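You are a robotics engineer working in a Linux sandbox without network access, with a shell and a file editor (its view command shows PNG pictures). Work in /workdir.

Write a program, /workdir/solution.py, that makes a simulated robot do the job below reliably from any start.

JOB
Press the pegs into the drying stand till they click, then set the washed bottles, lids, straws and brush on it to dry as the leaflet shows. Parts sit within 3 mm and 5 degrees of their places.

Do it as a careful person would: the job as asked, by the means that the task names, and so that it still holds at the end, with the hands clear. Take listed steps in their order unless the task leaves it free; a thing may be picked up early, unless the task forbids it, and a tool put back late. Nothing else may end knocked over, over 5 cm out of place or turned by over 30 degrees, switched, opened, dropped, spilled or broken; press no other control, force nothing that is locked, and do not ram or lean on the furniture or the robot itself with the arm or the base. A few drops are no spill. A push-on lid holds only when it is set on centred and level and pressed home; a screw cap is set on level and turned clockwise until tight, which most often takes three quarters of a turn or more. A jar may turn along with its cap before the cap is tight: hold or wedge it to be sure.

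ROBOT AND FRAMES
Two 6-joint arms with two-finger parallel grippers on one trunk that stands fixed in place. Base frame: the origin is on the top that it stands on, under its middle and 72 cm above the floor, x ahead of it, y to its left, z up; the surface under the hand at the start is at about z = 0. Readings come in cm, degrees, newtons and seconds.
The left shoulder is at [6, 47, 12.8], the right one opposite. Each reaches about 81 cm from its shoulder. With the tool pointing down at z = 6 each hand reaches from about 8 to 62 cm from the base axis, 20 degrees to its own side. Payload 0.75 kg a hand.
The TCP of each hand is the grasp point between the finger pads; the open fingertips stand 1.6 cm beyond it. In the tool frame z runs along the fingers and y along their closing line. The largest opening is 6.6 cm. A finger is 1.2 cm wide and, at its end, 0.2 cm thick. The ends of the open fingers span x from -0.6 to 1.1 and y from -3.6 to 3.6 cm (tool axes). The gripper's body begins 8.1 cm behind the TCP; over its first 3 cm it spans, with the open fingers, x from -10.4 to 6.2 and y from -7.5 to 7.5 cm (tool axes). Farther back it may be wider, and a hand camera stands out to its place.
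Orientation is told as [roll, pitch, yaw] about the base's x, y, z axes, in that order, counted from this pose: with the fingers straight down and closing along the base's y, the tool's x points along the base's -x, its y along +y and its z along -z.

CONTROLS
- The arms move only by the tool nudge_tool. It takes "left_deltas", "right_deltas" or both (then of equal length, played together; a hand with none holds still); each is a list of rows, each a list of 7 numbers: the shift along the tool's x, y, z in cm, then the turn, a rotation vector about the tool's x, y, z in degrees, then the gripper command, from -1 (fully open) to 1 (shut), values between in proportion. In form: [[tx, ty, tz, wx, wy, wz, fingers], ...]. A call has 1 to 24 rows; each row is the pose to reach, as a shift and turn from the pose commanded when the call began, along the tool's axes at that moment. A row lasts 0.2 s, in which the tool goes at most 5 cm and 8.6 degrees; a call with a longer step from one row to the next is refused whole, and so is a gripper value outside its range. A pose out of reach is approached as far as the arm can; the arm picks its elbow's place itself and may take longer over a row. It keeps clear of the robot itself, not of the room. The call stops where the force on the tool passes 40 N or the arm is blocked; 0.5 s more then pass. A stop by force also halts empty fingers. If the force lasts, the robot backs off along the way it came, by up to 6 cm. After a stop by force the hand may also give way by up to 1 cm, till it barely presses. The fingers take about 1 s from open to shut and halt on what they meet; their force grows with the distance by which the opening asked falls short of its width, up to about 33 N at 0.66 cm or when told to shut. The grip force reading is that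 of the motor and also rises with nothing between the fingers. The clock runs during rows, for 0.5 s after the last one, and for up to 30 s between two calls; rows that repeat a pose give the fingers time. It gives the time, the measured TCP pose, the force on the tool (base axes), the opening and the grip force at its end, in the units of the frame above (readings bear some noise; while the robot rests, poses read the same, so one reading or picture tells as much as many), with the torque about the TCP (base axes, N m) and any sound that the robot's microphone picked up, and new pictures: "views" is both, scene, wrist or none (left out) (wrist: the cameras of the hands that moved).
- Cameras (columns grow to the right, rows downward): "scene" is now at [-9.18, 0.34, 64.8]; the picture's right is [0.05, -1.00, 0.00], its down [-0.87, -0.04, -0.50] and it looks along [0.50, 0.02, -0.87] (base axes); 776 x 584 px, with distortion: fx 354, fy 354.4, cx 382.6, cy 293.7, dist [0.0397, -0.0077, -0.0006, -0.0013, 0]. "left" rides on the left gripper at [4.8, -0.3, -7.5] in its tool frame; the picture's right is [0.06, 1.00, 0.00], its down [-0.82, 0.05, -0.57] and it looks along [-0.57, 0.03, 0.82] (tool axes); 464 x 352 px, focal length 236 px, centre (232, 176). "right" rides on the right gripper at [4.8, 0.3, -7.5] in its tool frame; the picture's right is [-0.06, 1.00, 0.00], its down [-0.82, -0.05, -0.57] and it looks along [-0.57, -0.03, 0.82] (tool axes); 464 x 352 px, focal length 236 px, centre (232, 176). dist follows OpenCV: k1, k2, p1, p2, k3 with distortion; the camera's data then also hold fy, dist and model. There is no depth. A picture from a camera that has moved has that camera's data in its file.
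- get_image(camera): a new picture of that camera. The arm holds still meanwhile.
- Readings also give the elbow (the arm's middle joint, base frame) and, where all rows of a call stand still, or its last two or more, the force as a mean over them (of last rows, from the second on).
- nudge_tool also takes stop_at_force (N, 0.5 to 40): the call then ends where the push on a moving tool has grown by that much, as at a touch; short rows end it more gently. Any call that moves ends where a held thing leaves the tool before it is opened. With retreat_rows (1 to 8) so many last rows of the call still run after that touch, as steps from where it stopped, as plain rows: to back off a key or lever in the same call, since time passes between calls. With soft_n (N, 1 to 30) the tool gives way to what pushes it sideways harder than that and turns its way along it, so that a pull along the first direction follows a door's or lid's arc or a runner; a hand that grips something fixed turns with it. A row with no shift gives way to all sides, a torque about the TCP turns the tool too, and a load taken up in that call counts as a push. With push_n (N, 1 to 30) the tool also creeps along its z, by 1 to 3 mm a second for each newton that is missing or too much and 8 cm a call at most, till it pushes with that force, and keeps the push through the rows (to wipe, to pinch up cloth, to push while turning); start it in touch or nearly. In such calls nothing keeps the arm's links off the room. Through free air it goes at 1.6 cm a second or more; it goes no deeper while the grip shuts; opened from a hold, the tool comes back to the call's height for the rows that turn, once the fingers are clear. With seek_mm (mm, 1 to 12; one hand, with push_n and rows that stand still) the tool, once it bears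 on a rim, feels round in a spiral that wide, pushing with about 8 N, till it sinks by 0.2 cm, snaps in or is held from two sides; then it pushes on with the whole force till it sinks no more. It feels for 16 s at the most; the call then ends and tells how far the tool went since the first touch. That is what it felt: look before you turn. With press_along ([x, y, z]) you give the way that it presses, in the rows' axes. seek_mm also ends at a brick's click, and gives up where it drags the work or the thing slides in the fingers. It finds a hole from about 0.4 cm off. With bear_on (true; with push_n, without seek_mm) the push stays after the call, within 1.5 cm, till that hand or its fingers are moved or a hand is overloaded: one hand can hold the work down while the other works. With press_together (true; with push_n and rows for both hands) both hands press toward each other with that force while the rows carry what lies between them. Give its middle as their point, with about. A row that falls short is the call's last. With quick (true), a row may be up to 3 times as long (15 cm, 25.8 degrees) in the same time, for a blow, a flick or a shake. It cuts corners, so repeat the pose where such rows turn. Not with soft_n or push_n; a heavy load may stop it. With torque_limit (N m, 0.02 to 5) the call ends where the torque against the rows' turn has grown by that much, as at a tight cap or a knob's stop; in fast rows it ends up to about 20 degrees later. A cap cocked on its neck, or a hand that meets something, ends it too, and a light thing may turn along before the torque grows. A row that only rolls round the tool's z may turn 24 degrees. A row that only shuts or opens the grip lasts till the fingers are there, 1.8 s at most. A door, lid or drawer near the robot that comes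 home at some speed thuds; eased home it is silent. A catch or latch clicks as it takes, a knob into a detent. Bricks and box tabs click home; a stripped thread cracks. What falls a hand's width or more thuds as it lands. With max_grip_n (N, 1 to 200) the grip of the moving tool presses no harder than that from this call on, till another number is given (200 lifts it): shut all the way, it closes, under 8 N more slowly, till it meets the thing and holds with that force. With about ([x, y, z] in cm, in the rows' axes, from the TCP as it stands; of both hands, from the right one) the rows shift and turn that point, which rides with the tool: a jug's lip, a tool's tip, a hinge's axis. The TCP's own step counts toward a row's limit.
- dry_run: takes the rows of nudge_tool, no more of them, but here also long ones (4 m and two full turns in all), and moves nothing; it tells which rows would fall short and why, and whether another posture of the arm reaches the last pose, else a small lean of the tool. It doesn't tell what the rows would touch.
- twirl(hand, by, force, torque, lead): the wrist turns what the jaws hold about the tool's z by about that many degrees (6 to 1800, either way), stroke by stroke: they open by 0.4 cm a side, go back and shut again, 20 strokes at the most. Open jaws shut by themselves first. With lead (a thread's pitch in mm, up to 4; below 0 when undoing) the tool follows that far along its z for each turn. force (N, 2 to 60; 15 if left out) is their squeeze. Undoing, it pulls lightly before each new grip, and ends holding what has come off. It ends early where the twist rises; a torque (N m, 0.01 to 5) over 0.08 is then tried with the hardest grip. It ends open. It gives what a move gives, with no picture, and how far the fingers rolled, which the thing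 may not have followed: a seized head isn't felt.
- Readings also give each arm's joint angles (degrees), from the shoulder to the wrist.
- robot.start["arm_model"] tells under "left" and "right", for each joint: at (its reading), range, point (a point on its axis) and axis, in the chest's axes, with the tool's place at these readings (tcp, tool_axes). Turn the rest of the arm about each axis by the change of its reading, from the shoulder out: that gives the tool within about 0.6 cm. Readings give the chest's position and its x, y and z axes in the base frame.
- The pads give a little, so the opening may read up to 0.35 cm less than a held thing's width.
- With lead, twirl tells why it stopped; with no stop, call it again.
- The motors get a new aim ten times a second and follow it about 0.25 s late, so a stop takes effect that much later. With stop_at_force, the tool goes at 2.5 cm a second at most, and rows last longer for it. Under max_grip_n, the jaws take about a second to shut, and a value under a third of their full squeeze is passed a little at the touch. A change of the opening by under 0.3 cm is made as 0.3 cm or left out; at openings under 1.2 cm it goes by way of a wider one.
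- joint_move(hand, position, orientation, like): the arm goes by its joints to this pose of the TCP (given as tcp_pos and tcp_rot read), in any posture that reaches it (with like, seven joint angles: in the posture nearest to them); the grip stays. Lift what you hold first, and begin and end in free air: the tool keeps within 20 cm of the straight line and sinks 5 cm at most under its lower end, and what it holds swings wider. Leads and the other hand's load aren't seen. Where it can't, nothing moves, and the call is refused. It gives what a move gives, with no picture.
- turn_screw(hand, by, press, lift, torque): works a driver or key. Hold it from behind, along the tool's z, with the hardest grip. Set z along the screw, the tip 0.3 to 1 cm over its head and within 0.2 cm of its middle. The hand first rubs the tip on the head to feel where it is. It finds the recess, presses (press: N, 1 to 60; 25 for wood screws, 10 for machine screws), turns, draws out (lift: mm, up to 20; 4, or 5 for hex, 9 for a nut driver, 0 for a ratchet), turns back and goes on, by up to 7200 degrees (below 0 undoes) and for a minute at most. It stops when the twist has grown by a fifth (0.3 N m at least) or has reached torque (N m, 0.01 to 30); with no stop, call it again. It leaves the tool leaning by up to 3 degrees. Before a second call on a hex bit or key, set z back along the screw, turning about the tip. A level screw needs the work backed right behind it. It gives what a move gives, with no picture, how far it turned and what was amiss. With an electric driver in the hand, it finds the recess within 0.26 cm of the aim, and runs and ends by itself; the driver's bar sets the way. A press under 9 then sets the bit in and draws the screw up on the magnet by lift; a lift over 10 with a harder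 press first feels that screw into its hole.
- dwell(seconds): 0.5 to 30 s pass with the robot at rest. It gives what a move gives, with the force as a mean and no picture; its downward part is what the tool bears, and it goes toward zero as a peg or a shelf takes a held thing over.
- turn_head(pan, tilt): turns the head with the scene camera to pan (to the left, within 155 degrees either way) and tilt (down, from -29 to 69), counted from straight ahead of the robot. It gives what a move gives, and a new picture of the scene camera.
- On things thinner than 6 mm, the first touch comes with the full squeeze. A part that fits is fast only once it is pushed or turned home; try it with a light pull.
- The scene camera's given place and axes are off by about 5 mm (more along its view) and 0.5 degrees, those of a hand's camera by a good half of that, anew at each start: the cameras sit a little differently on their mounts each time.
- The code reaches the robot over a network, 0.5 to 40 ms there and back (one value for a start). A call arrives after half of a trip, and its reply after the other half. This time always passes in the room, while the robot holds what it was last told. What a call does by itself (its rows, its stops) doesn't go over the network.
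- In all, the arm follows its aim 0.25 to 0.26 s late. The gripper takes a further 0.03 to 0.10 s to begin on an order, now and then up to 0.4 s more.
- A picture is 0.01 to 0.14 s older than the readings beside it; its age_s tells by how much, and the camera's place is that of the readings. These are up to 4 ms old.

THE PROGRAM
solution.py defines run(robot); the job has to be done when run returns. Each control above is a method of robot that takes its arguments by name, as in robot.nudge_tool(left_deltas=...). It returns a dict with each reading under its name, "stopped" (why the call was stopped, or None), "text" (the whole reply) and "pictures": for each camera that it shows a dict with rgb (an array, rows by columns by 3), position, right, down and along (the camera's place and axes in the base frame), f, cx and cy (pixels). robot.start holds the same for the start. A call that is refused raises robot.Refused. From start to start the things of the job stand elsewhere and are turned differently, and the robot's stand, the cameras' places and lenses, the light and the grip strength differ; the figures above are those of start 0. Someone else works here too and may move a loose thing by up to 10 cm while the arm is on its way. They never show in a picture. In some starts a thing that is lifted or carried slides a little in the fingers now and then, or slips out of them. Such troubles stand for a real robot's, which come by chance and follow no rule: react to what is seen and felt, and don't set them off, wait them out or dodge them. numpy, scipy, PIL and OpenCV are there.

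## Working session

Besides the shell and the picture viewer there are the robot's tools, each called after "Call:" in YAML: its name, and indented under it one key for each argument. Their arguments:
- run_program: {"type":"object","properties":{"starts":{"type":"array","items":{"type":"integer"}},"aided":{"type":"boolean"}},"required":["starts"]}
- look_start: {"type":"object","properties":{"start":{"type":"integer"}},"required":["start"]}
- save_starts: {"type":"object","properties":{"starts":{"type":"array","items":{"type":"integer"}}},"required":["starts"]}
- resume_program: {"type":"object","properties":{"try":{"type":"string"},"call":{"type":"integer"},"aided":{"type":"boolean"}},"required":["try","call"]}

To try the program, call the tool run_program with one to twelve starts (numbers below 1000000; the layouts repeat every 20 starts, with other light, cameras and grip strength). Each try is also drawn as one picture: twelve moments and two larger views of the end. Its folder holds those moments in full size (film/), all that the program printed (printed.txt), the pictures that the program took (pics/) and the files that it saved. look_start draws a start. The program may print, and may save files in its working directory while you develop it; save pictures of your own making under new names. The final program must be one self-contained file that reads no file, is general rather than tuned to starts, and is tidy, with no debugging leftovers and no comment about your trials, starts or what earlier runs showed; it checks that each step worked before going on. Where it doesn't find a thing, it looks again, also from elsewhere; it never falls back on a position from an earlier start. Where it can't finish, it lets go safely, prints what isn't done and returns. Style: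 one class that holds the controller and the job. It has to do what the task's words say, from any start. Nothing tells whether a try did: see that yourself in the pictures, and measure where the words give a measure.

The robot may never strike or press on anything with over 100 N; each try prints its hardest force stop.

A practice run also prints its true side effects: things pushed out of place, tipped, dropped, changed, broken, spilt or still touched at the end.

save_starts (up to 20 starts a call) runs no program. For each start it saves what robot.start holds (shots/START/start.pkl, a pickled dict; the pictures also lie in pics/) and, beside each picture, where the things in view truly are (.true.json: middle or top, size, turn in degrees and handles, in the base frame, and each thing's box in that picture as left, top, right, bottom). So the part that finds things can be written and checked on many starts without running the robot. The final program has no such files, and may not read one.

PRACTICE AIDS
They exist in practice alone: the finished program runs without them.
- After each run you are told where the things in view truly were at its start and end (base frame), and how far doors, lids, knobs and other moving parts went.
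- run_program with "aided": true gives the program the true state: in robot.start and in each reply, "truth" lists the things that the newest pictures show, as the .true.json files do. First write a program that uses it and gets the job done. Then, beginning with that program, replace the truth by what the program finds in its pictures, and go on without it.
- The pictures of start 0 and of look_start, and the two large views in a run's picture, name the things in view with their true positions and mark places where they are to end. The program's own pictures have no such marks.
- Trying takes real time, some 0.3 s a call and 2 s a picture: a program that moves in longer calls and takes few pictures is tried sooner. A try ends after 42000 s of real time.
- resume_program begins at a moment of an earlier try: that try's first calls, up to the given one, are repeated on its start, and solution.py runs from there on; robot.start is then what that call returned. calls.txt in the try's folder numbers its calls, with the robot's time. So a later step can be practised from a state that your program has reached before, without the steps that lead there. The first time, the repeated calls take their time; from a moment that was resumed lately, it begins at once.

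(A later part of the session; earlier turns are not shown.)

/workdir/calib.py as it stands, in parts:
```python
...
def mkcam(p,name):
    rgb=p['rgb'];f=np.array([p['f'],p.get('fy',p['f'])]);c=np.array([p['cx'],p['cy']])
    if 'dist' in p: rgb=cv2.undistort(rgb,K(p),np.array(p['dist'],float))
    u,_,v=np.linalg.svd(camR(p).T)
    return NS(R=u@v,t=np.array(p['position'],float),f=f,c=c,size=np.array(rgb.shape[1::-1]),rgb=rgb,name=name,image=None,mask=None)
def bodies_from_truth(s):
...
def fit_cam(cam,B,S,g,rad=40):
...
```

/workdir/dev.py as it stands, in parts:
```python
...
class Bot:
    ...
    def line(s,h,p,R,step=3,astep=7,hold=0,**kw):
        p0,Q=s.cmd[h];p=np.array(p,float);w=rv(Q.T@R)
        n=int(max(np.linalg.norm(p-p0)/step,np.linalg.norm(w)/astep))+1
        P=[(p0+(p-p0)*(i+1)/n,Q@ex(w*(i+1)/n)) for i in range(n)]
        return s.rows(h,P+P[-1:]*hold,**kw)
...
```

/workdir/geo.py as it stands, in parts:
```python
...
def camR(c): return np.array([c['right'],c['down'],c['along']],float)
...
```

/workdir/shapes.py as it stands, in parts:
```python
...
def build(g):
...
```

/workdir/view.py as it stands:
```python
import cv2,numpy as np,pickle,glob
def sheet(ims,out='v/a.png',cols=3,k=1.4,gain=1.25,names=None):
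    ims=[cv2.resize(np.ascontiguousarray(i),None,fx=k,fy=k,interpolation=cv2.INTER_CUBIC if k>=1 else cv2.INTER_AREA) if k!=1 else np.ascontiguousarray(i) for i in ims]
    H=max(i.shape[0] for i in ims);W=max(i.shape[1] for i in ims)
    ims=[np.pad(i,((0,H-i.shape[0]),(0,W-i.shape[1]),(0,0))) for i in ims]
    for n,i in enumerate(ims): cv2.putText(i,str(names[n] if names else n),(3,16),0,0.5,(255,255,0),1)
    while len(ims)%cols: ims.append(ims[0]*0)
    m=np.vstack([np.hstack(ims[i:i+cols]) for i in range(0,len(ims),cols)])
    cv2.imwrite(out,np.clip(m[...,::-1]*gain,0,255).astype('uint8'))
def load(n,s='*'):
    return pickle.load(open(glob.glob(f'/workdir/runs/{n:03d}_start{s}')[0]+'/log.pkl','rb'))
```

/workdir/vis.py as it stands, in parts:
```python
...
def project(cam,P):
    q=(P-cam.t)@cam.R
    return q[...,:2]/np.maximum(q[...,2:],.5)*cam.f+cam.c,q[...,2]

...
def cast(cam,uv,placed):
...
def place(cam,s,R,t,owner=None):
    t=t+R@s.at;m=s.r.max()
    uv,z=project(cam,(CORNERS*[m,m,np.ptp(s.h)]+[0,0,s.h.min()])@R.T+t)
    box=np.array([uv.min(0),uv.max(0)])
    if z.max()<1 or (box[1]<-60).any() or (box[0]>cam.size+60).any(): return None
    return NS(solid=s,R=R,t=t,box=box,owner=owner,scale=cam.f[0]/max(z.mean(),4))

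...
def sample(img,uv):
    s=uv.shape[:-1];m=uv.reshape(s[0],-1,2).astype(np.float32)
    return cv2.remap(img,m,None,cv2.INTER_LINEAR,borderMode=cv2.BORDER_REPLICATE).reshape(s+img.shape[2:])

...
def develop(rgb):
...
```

View /workdir/start0/pics/000_scene.png

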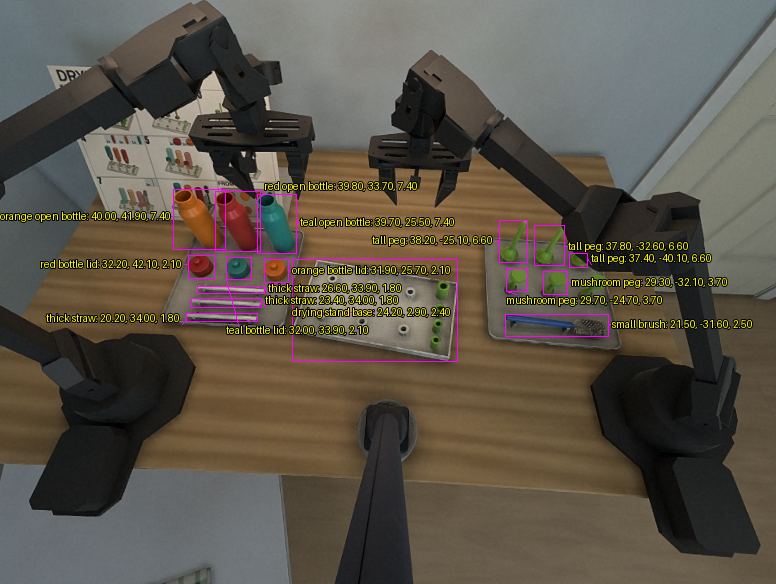

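```bash
cd /workdir; cat t4.py calib2.py; python3 -c "
from view import *
L=load(7)
ims=[p['rgb'] for r in L if r['tag']=='finger' for p in r['pictures'].values()]
print([(r['left_grip_width'],r['right_grip_width']) for r in L if r['tag']=='finger'])
sheet([ims[i] for i in (0,2,4,6,8,10)],k=1)
ims=[p['rgb'] for r in L if r['tag']=='grip' for n,p in r['pictures'].items() if n=='left']
sheet(ims,'v/b.png',k=1)
import pickle
print({k:round(v,2) for k,v in pickle.load(open('cal1.pkl','rb'))[1].items()})
"
```

```text
from calib import *
from scipy.optimize import least_squares
D,g=pickle.load(open('cal1.pkl','rb'))
def axes(h,q):
    s=SG[h];A0=rz(s*q[0]);A=A0@ry(q[1]);e=SH[h]+A@UP;B=A@ry(q[2]);w=e+B[:,2]*LF;C=B@rz(s*q[3]);E=C@ry(q[4]);p=w+E[:,2]*LT
    return np.array([[0,0,s],A[:,1],A[:,1],s*B[:,2],C[:,1],s*E[:,2]]),np.array([SH[h],SH[h],e,w,w,w]),p,E@rz(s*q[5]),e,w
def grav(h,q):
    ax,pt,p,R,e,w=axes(h,q);ms=[(.8,(SH[h]+e)/2,1),(.6,(e+w)/2,2),(.8,w+R[:,2]*8-R[:,0]*1,5)]
    return np.array([sum(m*9.8*np.cross((c-pt[j])/100,[0,0,-1])@ax[j] for m,c,k in ms if j<=k) for j in range(6)])
rows=[]
for d in D:
    for h in SG:
        for c in d.cams:
            if c.name!=h or c.q<.65: continue
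            q=q6(c.r,h);ax,pt,p,R,e,w=axes(h,q)
            dR=c.R@c.read[0].T;rot=lg(dR);tcp=c.t+dR@(p-c.read[1])-p
            J=np.vstack([np.cross(ax,p-pt).T,ax.T])
            Jm=np.zeros((6,6));Jm[:3,:3]=R;Jm[3:,3:]=R;Jm[:3,3:]=np.cross(R.T,p-c.read[1]).T
            qc=min(iks(h,*c.r['cmd'][h]),key=lambda x:abs(x-q).sum())
            rows.append(NS(key=(d.s,h),q=q,y=np.r_[tcp,rot],J=J,Jm=Jm,tau=grav(h,q),dq=q-qc,R=R,p=p))
keys=sorted({r.key for r in rows});print({k:sum(r.key==k for r in rows) for k in keys})
Wt=np.r_[[1/.15]*3,[1/np.radians(.4)]*3]
def fit(name,shared,per):
    A=[];Y=[];ns=len(shared(rows[0])[1]);npp=len(per(rows[0])[1])
    for r in rows:
        a=np.zeros((6,ns+npp*len(keys)));m,sg=shared(r);a[:,:ns]=m*sg;m,sg2=per(r);k=ns+npp*keys.index(r.key);a[:,k:k+npp]=m*sg2
        A.append(a*Wt[:,None]);Y.append(r.y*Wt)
    A=np.vstack(A);Y=np.hstack(Y);x=np.linalg.solve(A.T@A+np.eye(A.shape[1]),A.T@Y);res=(Y-A@x).reshape(-1,6)/Wt
    print(name,'rms',res[:,:3].std(0),np.degrees(res[:,3:].std(0)));print(' shared',np.degrees(x[:ns]*sg))
    for i,k in enumerate(keys): print(' ',k,(x[ns:].reshape(len(keys),-1)[i]*sg2)*np.r_[[1]*3,[57.3]*(npp-3)])
    return res
d=np.radians
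mount=np.r_[[.3]*3,[d(.4)]*3]
pickle.dump(rows,open('rows.pkl','wb'))
import io,contextlib
def quiet(*a):
    f=io.StringIO()
    with contextlib.redirect_stdout(f): r=fit(*a)
    print(f.getvalue().split('\n')[0]);return r,f.getvalue()
no=lambda r:(np.zeros((6,0)),np.zeros(0))
def Jb(r):
    J=np.eye(6);J[:3,3:]=np.cross(np.eye(3),r.p-SH[r.key[1]]).T;return J
ex_={'base':lambda r:(Jb(r),np.r_[[.3]*3,[d(.5)]*3]),'gain':lambda r:(r.J*np.radians(r.q-[55,10,100,0,50,0]),np.full(6,.02)),
 'sin':lambda r:(np.c_[r.J*np.sin(d(r.q)),r.J*np.cos(d(r.q))],np.full(12,d(1))),'grav':lambda r:(r.J*(r.tau-[0,4,3,0,0,0]),d(np.array([0,.3,.3,3,3,3]))),
 'sign':lambda r:(r.J*np.tanh(r.tau/.05),np.full(6,d(1))),'dq':lambda r:(r.J*np.tanh((r.dq-[0,1,.4,0,0,0])/.1),np.full(6,d(1))),'tool':lambda r:(np.r_[np.cross(r.J[3:,3:].T,r.R[:,2]).T*0+np.eye(3),np.zeros((3,3))],np.full(3,.3))}
res,_=quiet('off',no,lambda r:(np.c_[r.Jm,r.J],np.r_[mount,[d(3)]*6]))
for k,f in ex_.items():
    res2,t=quiet(k,no,lambda r:(np.c_[r.Jm,r.J,f(r)[0]],np.r_[mount,[d(3)]*6,f(r)[1]]))
    if k in('base','sign'): print(t)
for r,e in list(zip(rows,res))[:39]: print(r.key,r.q,e[:3],np.degrees(e[3:]))
from calib import *
import calib,sys
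def batch(D,g,iters,names):
    for reach in iters:
        S=build(g);dS={}
        for k in names: dS[k]=build({**g,k:g[k]+1e-3})
        Hg=np.diag([1/(.03 if k in('hx','hy','p_top','m_top','b_top','b_r','l_r','l_top','s_l','bz','p_dr','m_hr') else .3)**2 for k in names]);bg=-Hg@np.array([g[k]-G0[k] for k in names]);back=[];st=[]
        for d in D:
            nb,nc,ng=len(d.B),len(d.cams),len(names);N=ng+6*nb+6*nc;H=np.zeros((N,N));b=np.zeros(N)
            if not hasattr(d,'B0'): d.B0=[(x.R.copy(),x.t.copy()) for x in d.B]
            for i,x in enumerate(d.B):
                sg=np.array({'stand':[.03,.03,.001,1e-4,1e-4,.006],'straw':[.04,.04,.04,.01,.01,.006],'brush':[.1,.1,.1,.02,.02,.02]}.get(x.kind,[.04,.04,.02,.003,.003,.001]))
                if x.kind in('tall','mush'): sg=np.array([.05,.05,.02,.02,.02,.001])
                ix=ng+6*i+np.arange(6);H[ix,ix]+=1/sg**2;b[ix]-=np.r_[x.t-d.B0[i][1],lg(x.R@d.B0[i][0].T)]/sg**2
            for k,cam in enumerate(d.cams):
                cam.image=develop(cam.rgb);c=observe(cam,d.B,S,g,3);uv=project(cam,c.P)[0];off,good=find_edges(cam,uv,c.n,c.colour,np.full(len(uv),reach));cam.image=None
                G=grad(cam,c.P,c.n);J=np.zeros((len(uv),N));ix=ng+6*nb+6*k+np.arange(6);J[:,ix]=-np.c_[G,np.cross(c.P-cam.t,G)]
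                sg=np.array([1.5]*3+[.08]*3);H[ix,ix]+=1/sg**2;b[ix]-=np.r_[cam.t-cam.read[1],lg(cam.R@cam.read[0].T)]/sg**2
                for o,j in set(zip(c.owner,c.j)):
                    m=np.flatnonzero((c.owner==o)&(c.j==j));x=d.B[o];J[m,ng+6*o:ng+6*o+6]=np.c_[G[m],np.cross(c.P[m]-x.t,G[m])]
                    Pl=(c.P[m]-x.t)@x.R;Gl=G[m]@x.R;W=c.W[m]
                    if j<0:
                        for a,kk in enumerate(('hx','hy')): J[m,names.index(kk)]=(W%2==a)*np.sign(Pl[:,a])*Gl[:,a]
                        J[m,names.index('hz')]=(W<2)*Gl[:,2];continue
                    s=S[x.kind][j];rad=(Pl-s.at)*[1,1,0];rad/=np.linalg.norm(rad,axis=1)[:,None]+1e-9;ar=np.arange(len(s.h))
                    for a,kk in enumerate(names):
                        s2=dS[kk][x.kind][j]
                        J[m,a]=(np.interp(W,ar,s2.r-s.r)*(Gl*rad).sum(1)+np.interp(W,ar,s2.h-s.h)*Gl[:,2]+Gl@(s2.at-s.at))/1e-3
                w=good/(1+(off/(reach/4))**2)/(reach/2)**2;H+=J.T@(J*w[:,None]);b+=J.T@(w*off)
                cam.q=(good&(abs(off)<1)).mean();st.append(np.c_[c.colour,off,good])
            A=np.linalg.solve(H[ng:,ng:],np.c_[H[ng:,:ng],b[ng:]]);Hg=Hg+H[:ng,:ng]-H[:ng,ng:]@A[:,:ng];bg=bg+b[:ng]-H[:ng,ng:]@A[:,ng];back.append(A)
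        xg=np.linalg.solve(Hg,bg)*1.3
        for k,v in zip(names,xg): g[k]=g[k]+v
        for d,A in zip(D,back):
            x=(A[:,-1]*1.3-A[:,:-1]@xg).reshape(-1,6)
            for o,v in zip(d.B+d.cams,x): o.t=o.t+v[:3];o.R=ex(v[3:])@o.R
        st=np.vstack(st);print(reach,[(int(c),'%.2f %.2f %.2f'%((m[:,2]*(abs(m[:,1])<1)).mean(),np.median(m[m[:,2]>0,1]),np.median(abs(m[m[:,2]>0,1])))) for c in np.unique(st[:,0]) for m in [st[st[:,0]==c]]],flush=True)
    sd=np.sqrt(np.diag(np.linalg.inv(Hg)));print(', '.join('%s=%.2f'%(k,g[k])+('?' if s>.03 else '') for k,s in zip(names,sd)))
if __name__=='__main__':
    D=pickle.load(open('cal0.pkl','rb'));g=dict(G0)
    batch(D,g,[5,5,4,4,3,3,2.5,2,2,2],list(g));pickle.dump((D,g),open('cal1.pkl','wb'))
    for d in D: print(np.array([c.q for c in d.cams]))
[(6.59, 6.59), (5.0, 6.59), (3.31, 6.59), (1.6, 6.59), (0.8, 6.59), (6.59, 6.59), (6.59, 6.59), (6.59, 5.0), (6.59, 3.31), (6.59, 1.69), (6.59, 0.8), (6.59, 6.57)]
{'sx0': np.float64(-10.82), 'sdx': np.float64(8.41), 'sy1': np.float64(4.32), 'sy0': np.float64(-4.29), 'sz': np.float64(2.16), 'sr': np.float64(1.01), 'shr': np.float64(0.51), 'sch': np.float64(0.17), 'tx': np.float64(12.41), 'ty0': np.float64(-5.99), 'tdy': np.float64(3.4), 'by': np.float64(5.41), 'tz': np.float64(3.7), 'tr': np.float64(0.87), 'thr': np.float64(0.42), 'tch': np.float64(0.2), 'bz': np.float64(4.71), 'br': np.float64(1.17), 'bhr': np.float64(0.64), 'bch': np.float64(0.21), 'hx': np.float64(15.49), 'hy': np.float64(8.47), 'hz': np.float64(1.9), 'p_d0': np.float64(1.11), 'p_d1': np.float64(1.47), 'p_dr': np.float64(1.98), 'p_c0': np.float64(1.92), 'p_cr': np.float64(1.38), 'p_c1': np.float64(3.12), 'p_r': np.float64(0.48), 'p_top': np.float64(11.81), 'm_f0': np.float64(1.11), 'm_f1': np.float64(1.47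), 'm_fr': np.float64(0.98), 'm_r': np.float64(0.49), 'm_h0': np.float64(5.07), 'm_hr': np.float64(1.52), 'm_top': np.float64(5.96), 'b_r': np.float64(2.54), 'b_s0': np.float64(10.5), 'b_s1': np.float64(12.03), 'b_nr': np.float64(1.77), 'b_top': np.float64(13.9), 'l_r': np.float64(2.2), 'l_h': np.float64(2.15), 'l_kr': np.float64(0.62), 'l_top': np.float64(3.2), 's_r': np.float64(0.4), 's_l': np.float64(13.84), 'h_r': np.float64(0.58), 'h_l': np.float64(12.85), 'h_c': np.float64(0.25)}
```

View /workdir/v/a.png

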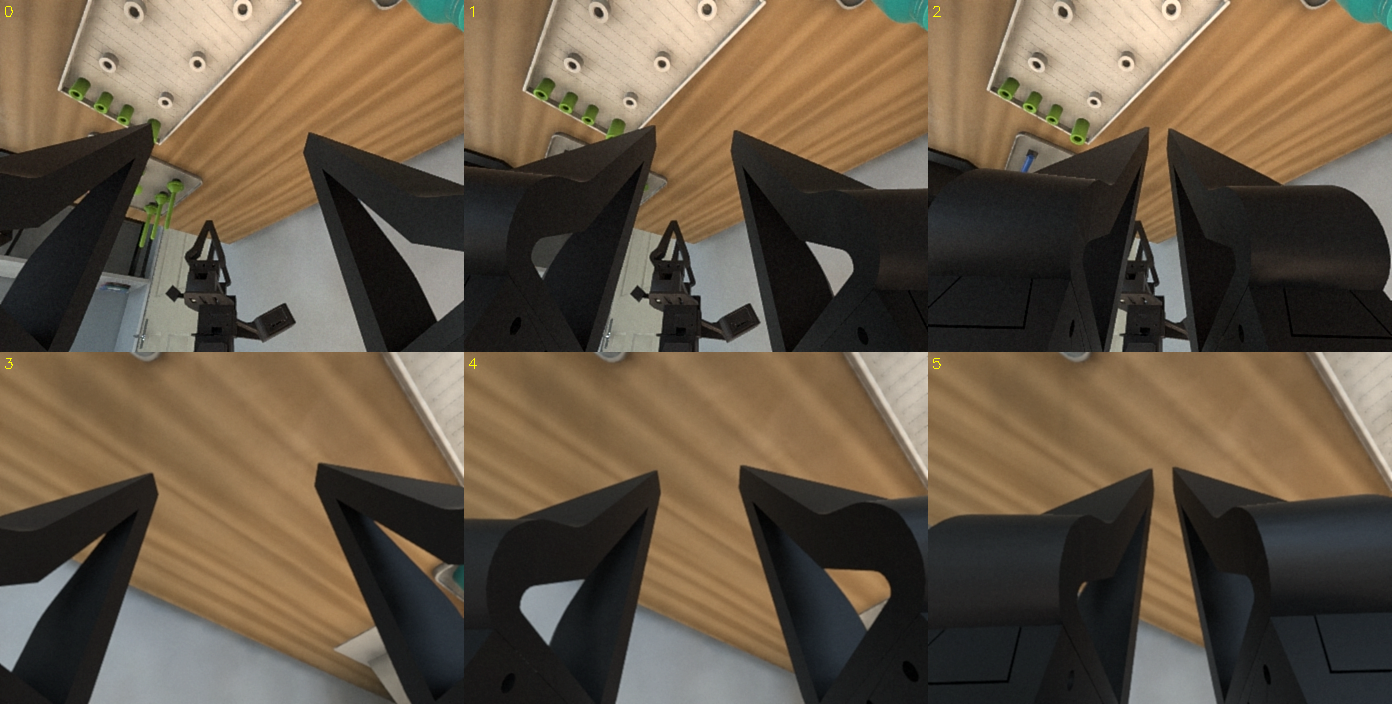

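View /workdir/v/b.png

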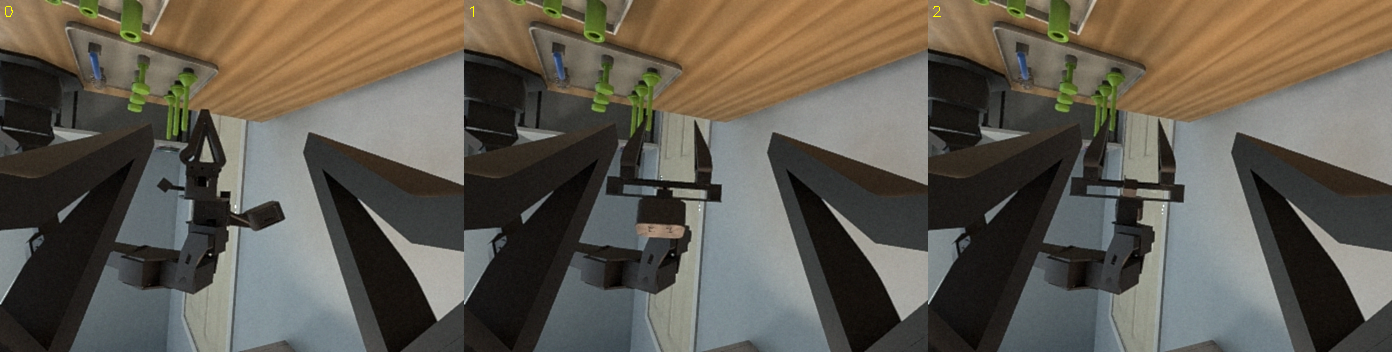

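```bash
cd /workdir; cat > t6.py <<'E'
from calib import *
L=load(7)
r=[r for r in L if r['tag']=='finger'][0];p=r['pictures']['left'];print({k:v for k,v in p.items() if k!='rgb'})
# nominal mount
M={}
for h in SG:
    Rs=[];ts=[]
    for s in range(20):
        st=pickle.load(open(f'shots/{s}/start.pkl','rb'));p=st['pictures'][h];R=rpy(st[h+'_tcp_rot']);t=np.array(st[h+'_tcp_pos'])
        Rs.append(R.T@camR(p).T);ts.append(R.T@(p['position']-t))
    M[h]=(Ro.from_matrix(Rs).mean().as_matrix(),np.mean(ts,0));print(h,np.round(M[h][0].T,4).tolist(),M[h][1],np.std(ts,0),np.std(Rs,0).max())
    print([round(pickle.load(open(f'shots/{s}/start.pkl','rb'))['pictures'][h]['f'],1) for s in range(20)])
    print(np.array(ts)[:6])
# rectify onto the inner faces
out=[]
for h in SG:
  for side in (-1,1):
    acc=0
    for s in range(20):
        st=pickle.load(open(f'shots/{s}/start.pkl','rb'));p=st['pictures'][h]
        cam=NS(R=M[h][0],t=M[h][1],f=np.array([p['f']]*2),c=np.array([p['cx'],p['cy']]))
        X,Z=np.meshgrid(np.arange(-4,3,.025),np.arange(2.5,-8,-.025))
        uv=project(cam,np.stack([X,0*X+side*3.3,Z],-1))[0]
        acc=acc+sample(p['rgb'].astype(np.float32),uv)/20
    im=np.clip((acc/255)**.6*255,0,255).astype(np.uint8).copy()
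    for x in range(-4,3): cv2.line(im,(int((x+4)*40),0),(int((x+4)*40),420),(255,0,0) if x==0 else (0,120,255),1)
    for z in range(-8,3): cv2.line(im,(0,int((2.5-z)*40)),(280,int((2.5-z)*40)),(255,0,0) if z==0 else (0,120,255),1)
    out.append(im)
sheet(out,cols=4,k=1,gain=1)
ims=[p['rgb'][100:300,100:320] for r in L if r['tag']=='grip' for n,p in r['pictures'].items() if n=='left']
ims=[np.clip((i/255)**.6*255,0,255).astype(np.uint8) for i in ims]
sheet(ims[:2],'v/b.png',k=3.2,cols=2,gain=1)
E
python3 t6.py
```

```text
{'position': array([24.6 , 21.62, 31.54]), 'right': array([ 0.83,  0.55, -0.02]), 'down': array([ 0.34, -0.49,  0.8 ]), 'along': array([ 0.43, -0.67, -0.6 ]), 'f': 236.3, 'cx': 232.0, 'cy': 176.0, 'age_s': 0.045}
left [[0.0603, 0.9982, -0.0003], [-0.8166, 0.0491, -0.575], [-0.574, 0.0349, 0.8181]] [ 4.75 -0.28 -7.59] [0.02 0.02 0.02] 0.0010439406919649818
[236.3, 236.3, 236.3, 236.3, 236.3, 236.3, 236.3, 236.3, 236.3, 236.3, 236.3, 236.3, 236.3, 236.3, 236.3, 236.3, 236.3, 236.3, 236.3, 236.3]
[[ 4.74 -0.28 -7.61]
 [ 4.75 -0.28 -7.6 ]
 [ 4.74 -0.3  -7.58]
 [ 4.72 -0.3  -7.63]
 [ 4.75 -0.25 -7.59]
 [ 4.77 -0.29 -7.59]]
right [[-0.0595, 0.9982, -0.0003], [-0.8167, -0.0489, -0.575], [-0.574, -0.034, 0.8182]] [ 4.75  0.3  -7.47] [0.04 0.04 0.02] 0.0010128555313936292
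[236.3, 236.3, 236.3, 236.3, 236.3, 236.3, 236.3, 236.3, 236.3, 236.3, 236.3, 236.3, 236.3, 236.3, 236.3, 236.3, 236.3, 236.3, 236.3, 236.3]
[[ 4.72  0.27 -7.51]
 [ 4.75  0.32 -7.48]
 [ 4.76  0.25 -7.46]
 [ 4.76  0.25 -7.47]
 [ 4.75  0.37 -7.46]
 [ 4.81  0.31 -7.45]]
```

View /workdir/v/a.png

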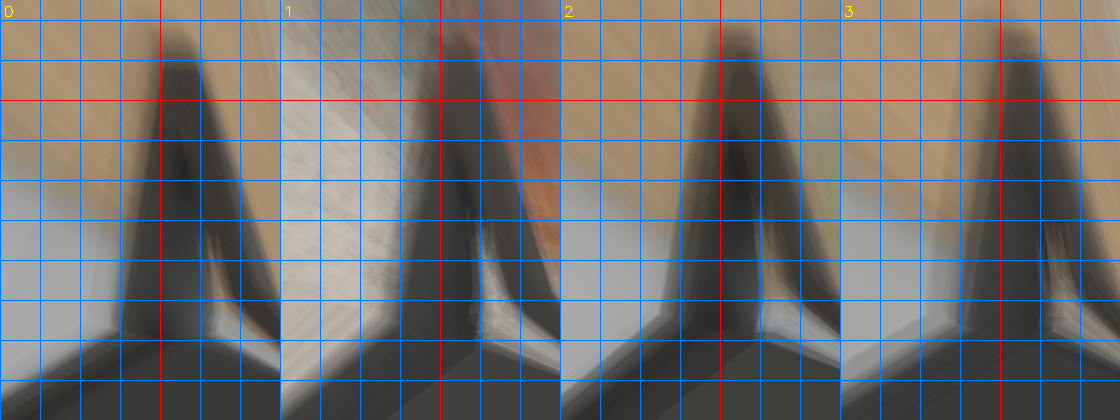

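View /workdir/v/b.png

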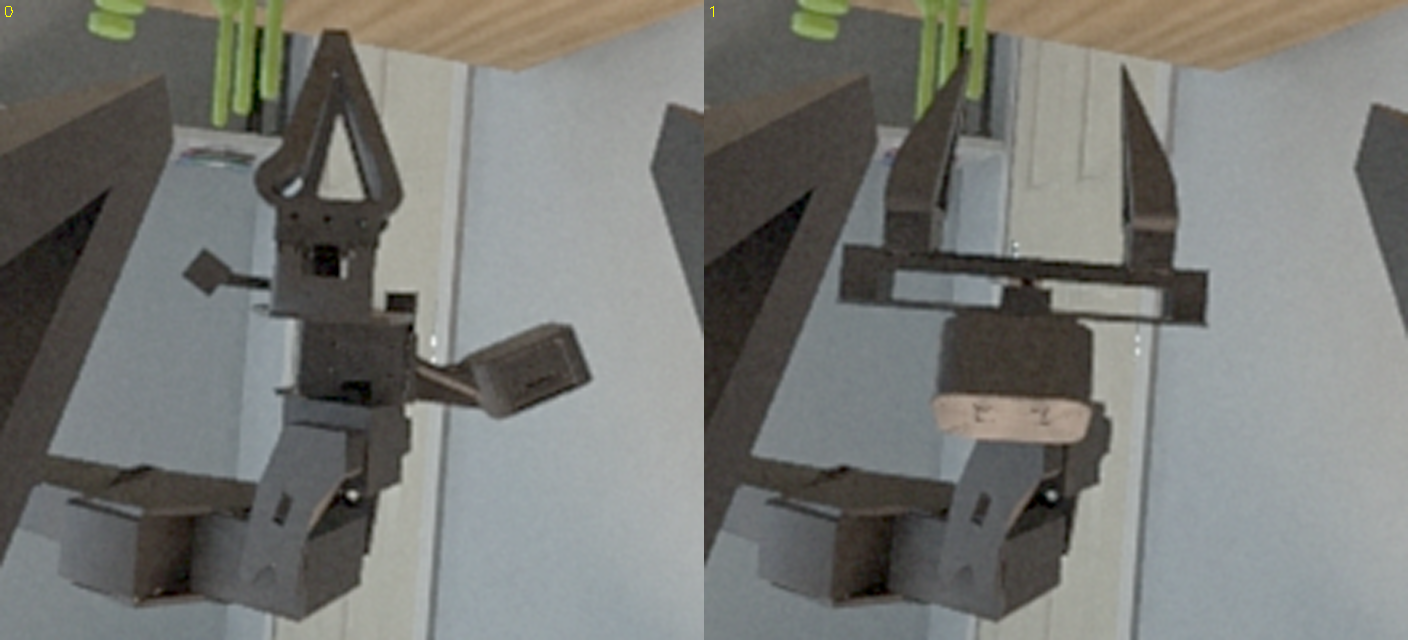

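```bash
cd /workdir
cat > t7.py <<'E'
from calib import *
D,g=pickle.load(open('cal1.pkl','rb'));del D
S=build(g);crops=[]
for s in range(20):
    st=pickle.load(open(f'shots/{s}/start.pkl','rb'));cam=mkcam(st['pictures']['scene'],'scene');B=bodies_from_truth(s);cam.image=develop(cam.rgb)
    q=fit_cam(cam,B,S,g,10)
    placed=[p for b in B for so in S[b.kind] for p in [place(cam,so,b.R,b.t)] if p]
    H,W=cam.rgb.shape[:2];uv=np.stack(np.meshgrid(np.arange(W),np.arange(H)),-1).reshape(-1,2).astype(float)
    col=cast(cam,uv,placed)[1].reshape(H,W)
    hsv=cv2.cvtColor(cv2.GaussianBlur(cam.rgb.astype(np.float32),(0,0),.6),cv2.COLOR_RGB2HSV);out=f'{s:2d} {q[0]:.2f}'
    for c in (GREEN,TEAL,ORANGE,RED,BLUE,WHITE):
        m=cv2.erode((col==c).astype(np.uint8),np.ones((3,3)))>0;v=hsv[m];v=v[v[:,2]>60]
        if len(v)<5: out+=' | -';continue
        out+=' | %3d %.2f %3d'%((np.median((v[:,0]+60)%360)-60),np.percentile(v[:,1],25),np.median(v[:,2]))
    P=np.array([[x,y,0] for x in np.arange(-3,13,.5) for y in list(range(10,30))+list(range(-30,-10))]);v=sample(hsv,project(cam,P)[0][None])[0];v=v[v[:,2]>60]
    out+=' | wood %d %.2f %.2f %d'%(np.median(v[:,0]),np.median(v[:,1]),np.percentile(v[:,1],97),np.median(v[:,2]))
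    b=[b for b in B if b.kind=='stand'][0];v=sample(hsv,project(cam,np.array([[x,y,.6] for x in range(-13,10) for y in (-1,0,1)])@b.R.T+b.t)[0][None])[0]
    out+=' | st %.2f %d'%tuple(np.median(v,0)[1:]);print(out)
    X,Y=np.meshgrid(np.arange(75,-8,-.45),np.arange(70,-58,-.45),indexing='ij')
    im=sample(cam.rgb,project(cam,np.stack([X,Y,0*X],-1))[0]).copy()
    for x in (45,):cv2.line(im,(0,int((75-x)/.45)),(300,int((75-x)/.45)),(255,0,255),1)
    for y in (20,):cv2.line(im,(int((70-y)/.45),0),(int((70-y)/.45),200),(255,0,255),1)
    crops.append(im)
sheet(crops,cols=5,k=1,gain=1.15)
E
python3 t7.py
```

```text
 0 0.92 |  83 0.59 108 | 175 0.57  95 |  26 0.79 138 |   3 0.71 112 | 218 0.55 111 |  42 0.08 160 | wood 33 0.47 0.50 110 | st 0.16 165
 1 0.97 |  82 0.60 104 | 177 0.56  89 |  26 0.79 126 |   3 0.71 104 | 218 0.59 105 |  48 0.06 151 | wood 33 0.46 0.49 105 | st 0.13 143
 2 0.94 |  86 0.56 137 | 181 0.58 123 |  27 0.76 172 |   1 0.67 139 | 218 0.59 137 |  42 0.02 197 | wood 34 0.42 0.46 139 | st 0.08 192
 3 0.94 |  79 0.59 119 | 172 0.51 106 |  25 0.81 165 |   4 0.73 134 | 217 0.52 100 |  33 0.13 187 | wood 31 0.51 0.54 132 | st 0.20 181
 4 0.98 |  81 0.61  99 | 176 0.56  86 |  25 0.81 128 |   3 0.72 106 | 218 0.57 100 |  34 0.11 166 | wood 31 0.48 0.51 112 | st 0.16 157
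 5 0.94 |  84 0.58 104 | 177 0.57  92 |  26 0.79 128 |   3 0.70 104 | 218 0.59  98 |  40 0.06 149 | wood 33 0.45 0.49 109 | st 0.13 159
 6 0.95 |  86 0.59 100 | 175 0.57  88 |  26 0.78 123 |   3 0.70 105 | 218 0.58 107 |  53 0.05 155 | wood 35 0.43 0.47 108 | st 0.08 160
 7 0.96 |  88 0.58  95 | 181 0.61  84 |  28 0.78 111 |   1 0.68  89 | 218 0.63  98 | 114 0.03 140 | wood 36 0.40 0.44 94 | st 0.07 145
 8 0.96 |  82 0.60 121 | 173 0.56 102 |  26 0.79 149 |   3 0.71 120 | 217 0.56 108 |  42 0.08 174 | wood 33 0.47 0.50 133 | st 0.13 179
 9 0.96 |  87 0.57 102 | 180 0.57  97 |  26 0.76 134 |   2 0.67 109 | 218 0.60 113 |  59 0.03 160 | wood 34 0.41 0.45 110 | st 0.08 158
10 0.96 |  82 0.61 100 | 171 0.57  84 |  26 0.81 116 |   4 0.73  99 | 216 0.56  87 |  44 0.10 142 | wood 34 0.47 0.51 102 | st 0.15 151
11 0.96 |  81 0.58  93 | 178 0.57  89 |  25 0.81 125 |   2 0.72 102 | 219 0.60  90 |  28 0.13 166 | wood 29 0.52 0.56 128 | st 0.21 162
12 0.91 |  84 0.59  94 | 179 0.61  81 |  26 0.79 114 |   2 0.71  89 | 218 0.62  90 |  34 0.06 147 | wood 32 0.46 0.49 101 | st 0.14 150
13 0.97 |  87 0.58 114 | 180 0.60  98 |  28 0.76 127 |   2 0.66 106 | 217 0.60 108 |  94 0.03 176 | wood 37 0.40 0.44 116 | st 0.07 177
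14 0.96 |  83 0.57 113 | 176 0.55 101 |  26 0.79 153 |   3 0.70 122 | 219 0.59 105 |  38 0.05 159 | wood 32 0.44 0.48 113 | st 0.12 170
15 0.96 |  83 0.63  91 | 173 0.58  78 |  26 0.81 109 |   4 0.73  91 | 217 0.56  89 |  50 0.09 145 | wood 35 0.48 0.52 100 | st 0.14 142
16 0.92 |  84 0.58  96 | 178 0.58  80 |  25 0.80 112 |   2 0.71  92 | 218 0.55 105 |  42 0.04 146 | wood 33 0.44 0.47 105 | st 0.09 154
17 0.94 |  84 0.57 102 | 180 0.58  87 |  26 0.80 119 |   2 0.70  98 | 219 0.59 112 |  39 0.04 141 | wood 32 0.45 0.50 108 | st 0.15 145
18 0.94 |  84 0.59 107 | 177 0.59  90 |  26 0.79 124 |   2 0.71 102 | 218 0.56 112 |  43 0.06 168 | wood 33 0.44 0.48 115 | st 0.10 166
19 0.97 |  84 0.59 100 | 176 0.55  89 |  26 0.80 134 |   3 0.71 108 | 218 0.59 100 |  39 0.07 158 | wood 33 0.46 0.49 107 | st 0.12 152
```

View /workdir/v/a.png

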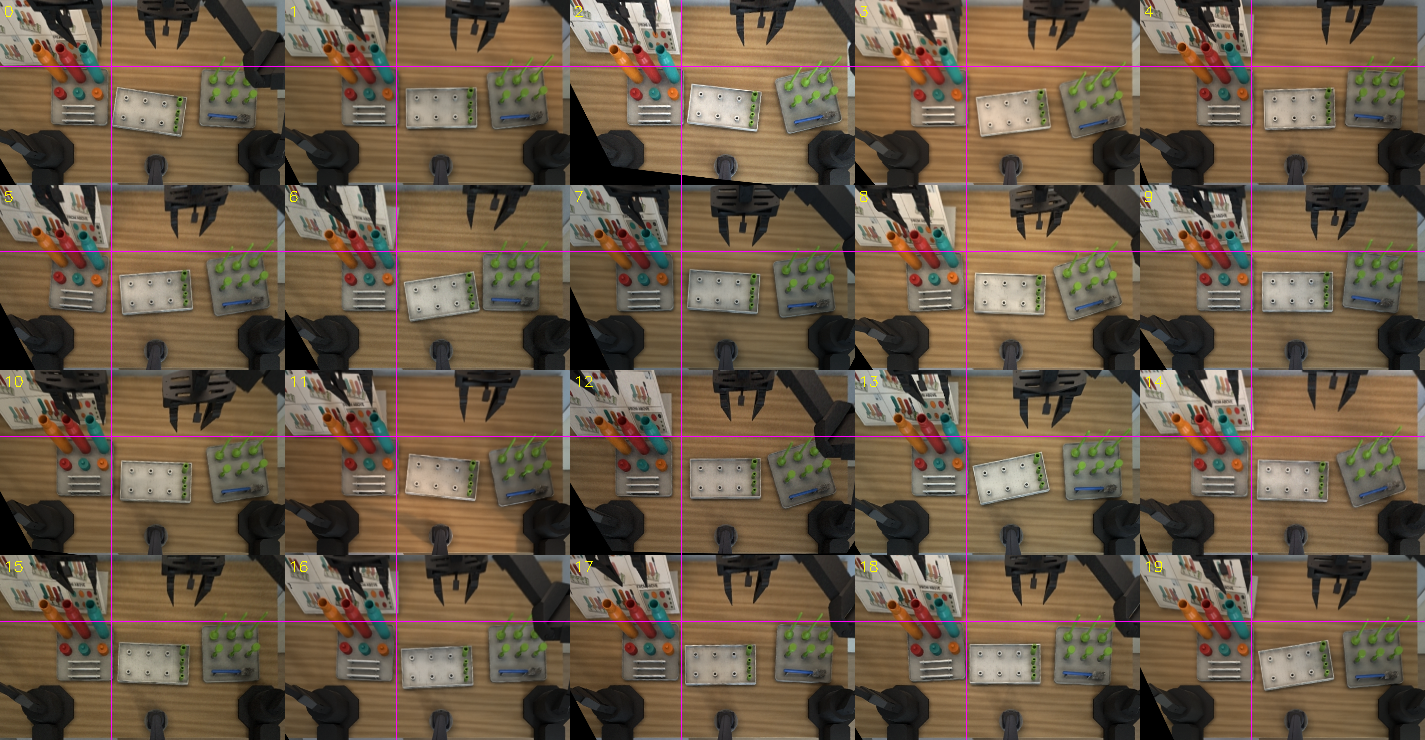

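```bash
cd /workdir; cat > t8.py <<'E'
from calib import *
D,g=pickle.load(open('cal1.pkl','rb'))
out=[]
for d in D[:1]:
  for kind,z,idx in (('straw',1.8,1),('brush',2.0,0)):
    b=[b for b in d.B if b.kind==kind][idx];a=b.R[:,2]*[1,1,0];a/=np.linalg.norm(a);s=np.cross([0,0,1],a)
    c0=b.t*[1,1,0]+(a*9.3 if kind=='brush' else 0);print(kind,b.t,b.R[:,2])
    cams=[c for c in d.cams if c.name!='scene' and c.q>.6]
    def vis(c):
        uv,zz=project(c,np.array([c0+a*k+[0,0,z] for k in(-7,0,7)]));ok=((uv>5)&(uv<c.size-5)).all()
        return -np.linalg.norm(c.t-c0) if ok and not c.mask[uv[:,1].astype(int),uv[:,0].astype(int)].any() else -1e3
    cams.sort(key=vis,reverse=True)
    for c in cams[:2]:
        U,V=np.meshgrid(np.arange(-11,11,1/32),np.arange(5,-5,-1/32));P=c0+U[...,None]*a+V[...,None]*s+[0,0,z]
        im=sample(c.rgb,project(c,P)[0]).copy();print(c.t-c0,vis(c))
        for k in range(-10,11): cv2.line(im,((k+11)*32,0),((k+11)*32,22 if k%5==0 else 10),(255,0,255),1)
        out.append(im)
sheet(out,cols=2,k=1,gain=1.2)
E
python3 t8.py
```

```text
straw [23.38 34.    1.77] [ 0.02  1.   -0.  ]
[  0.06 -45.99  14.14] -48.11412450992979
[  8.38 -81.22  24.59] -85.27378945588877
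brush [ 22.03 -22.31   3.08] [-0.05 -1.   -0.07]
[-2.89 -0.93 16.23] -16.513199225956722
[-2.44  0.99 19.76] -19.93495762321498
```

View /workdir/v/a.png

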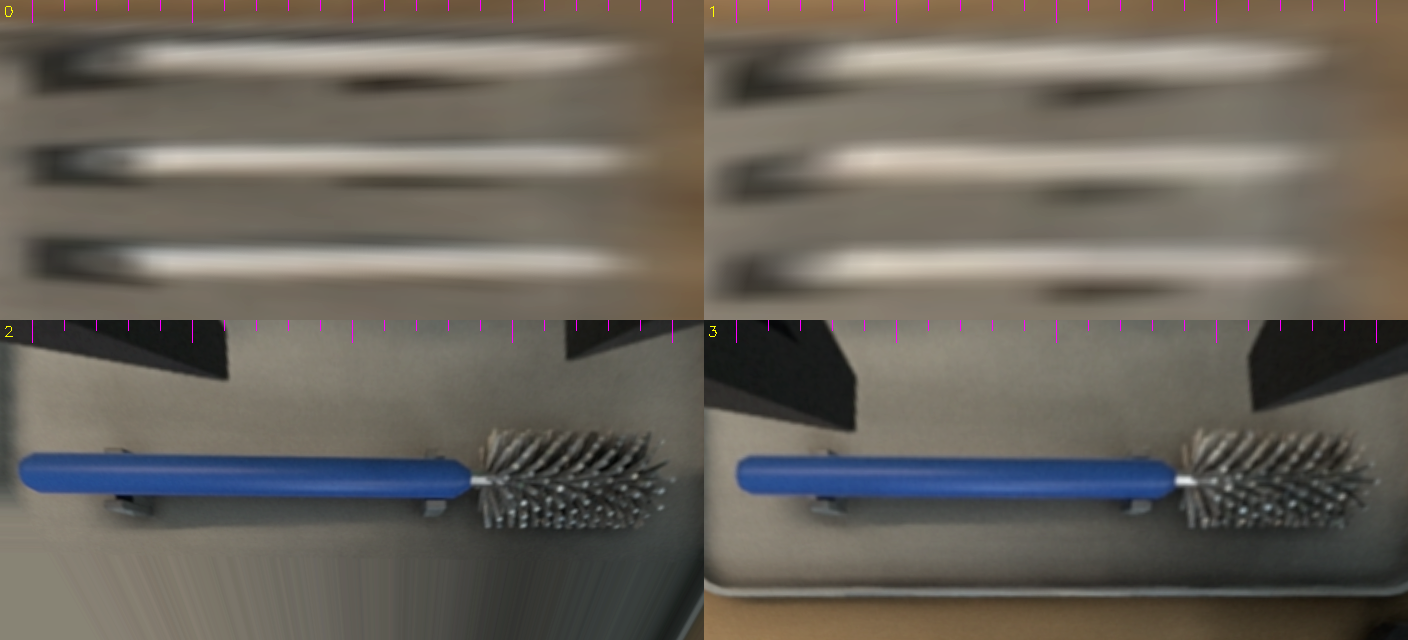

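```bash
cd /workdir; cat > t8.py <<'E'
from calib import *
D,g=pickle.load(open('cal1.pkl','rb'))
d=D[0];b=[b for b in d.B if b.kind=='straw'][1]
cams=[c for c in d.cams if c.name=='left']
def vis(c):
    uv,zz=project(c,b.t[None]);return -np.linalg.norm(c.t-b.t) if ((uv>5)&(uv<c.size-5)).all() else -1e3
cams.sort(key=vis,reverse=True);out=[]
for c in cams[:2]:
    im=cv2.resize(c.rgb,None,fx=1.5,fy=1.5,interpolation=cv2.INTER_CUBIC)
    for k in range(-7,8):
        u=project(c,(b.t+b.R[:,2]*k)[None])[0][0];cv2.circle(im,tuple(int(v) for v in u*1.5),2,(255,0,255) if k%5==0 else (0,0,255),-1)
    out.append(im)
sheet(out,cols=2,k=1,gain=1.2)
E
python3 t8.py
```

```text
(no output)
```

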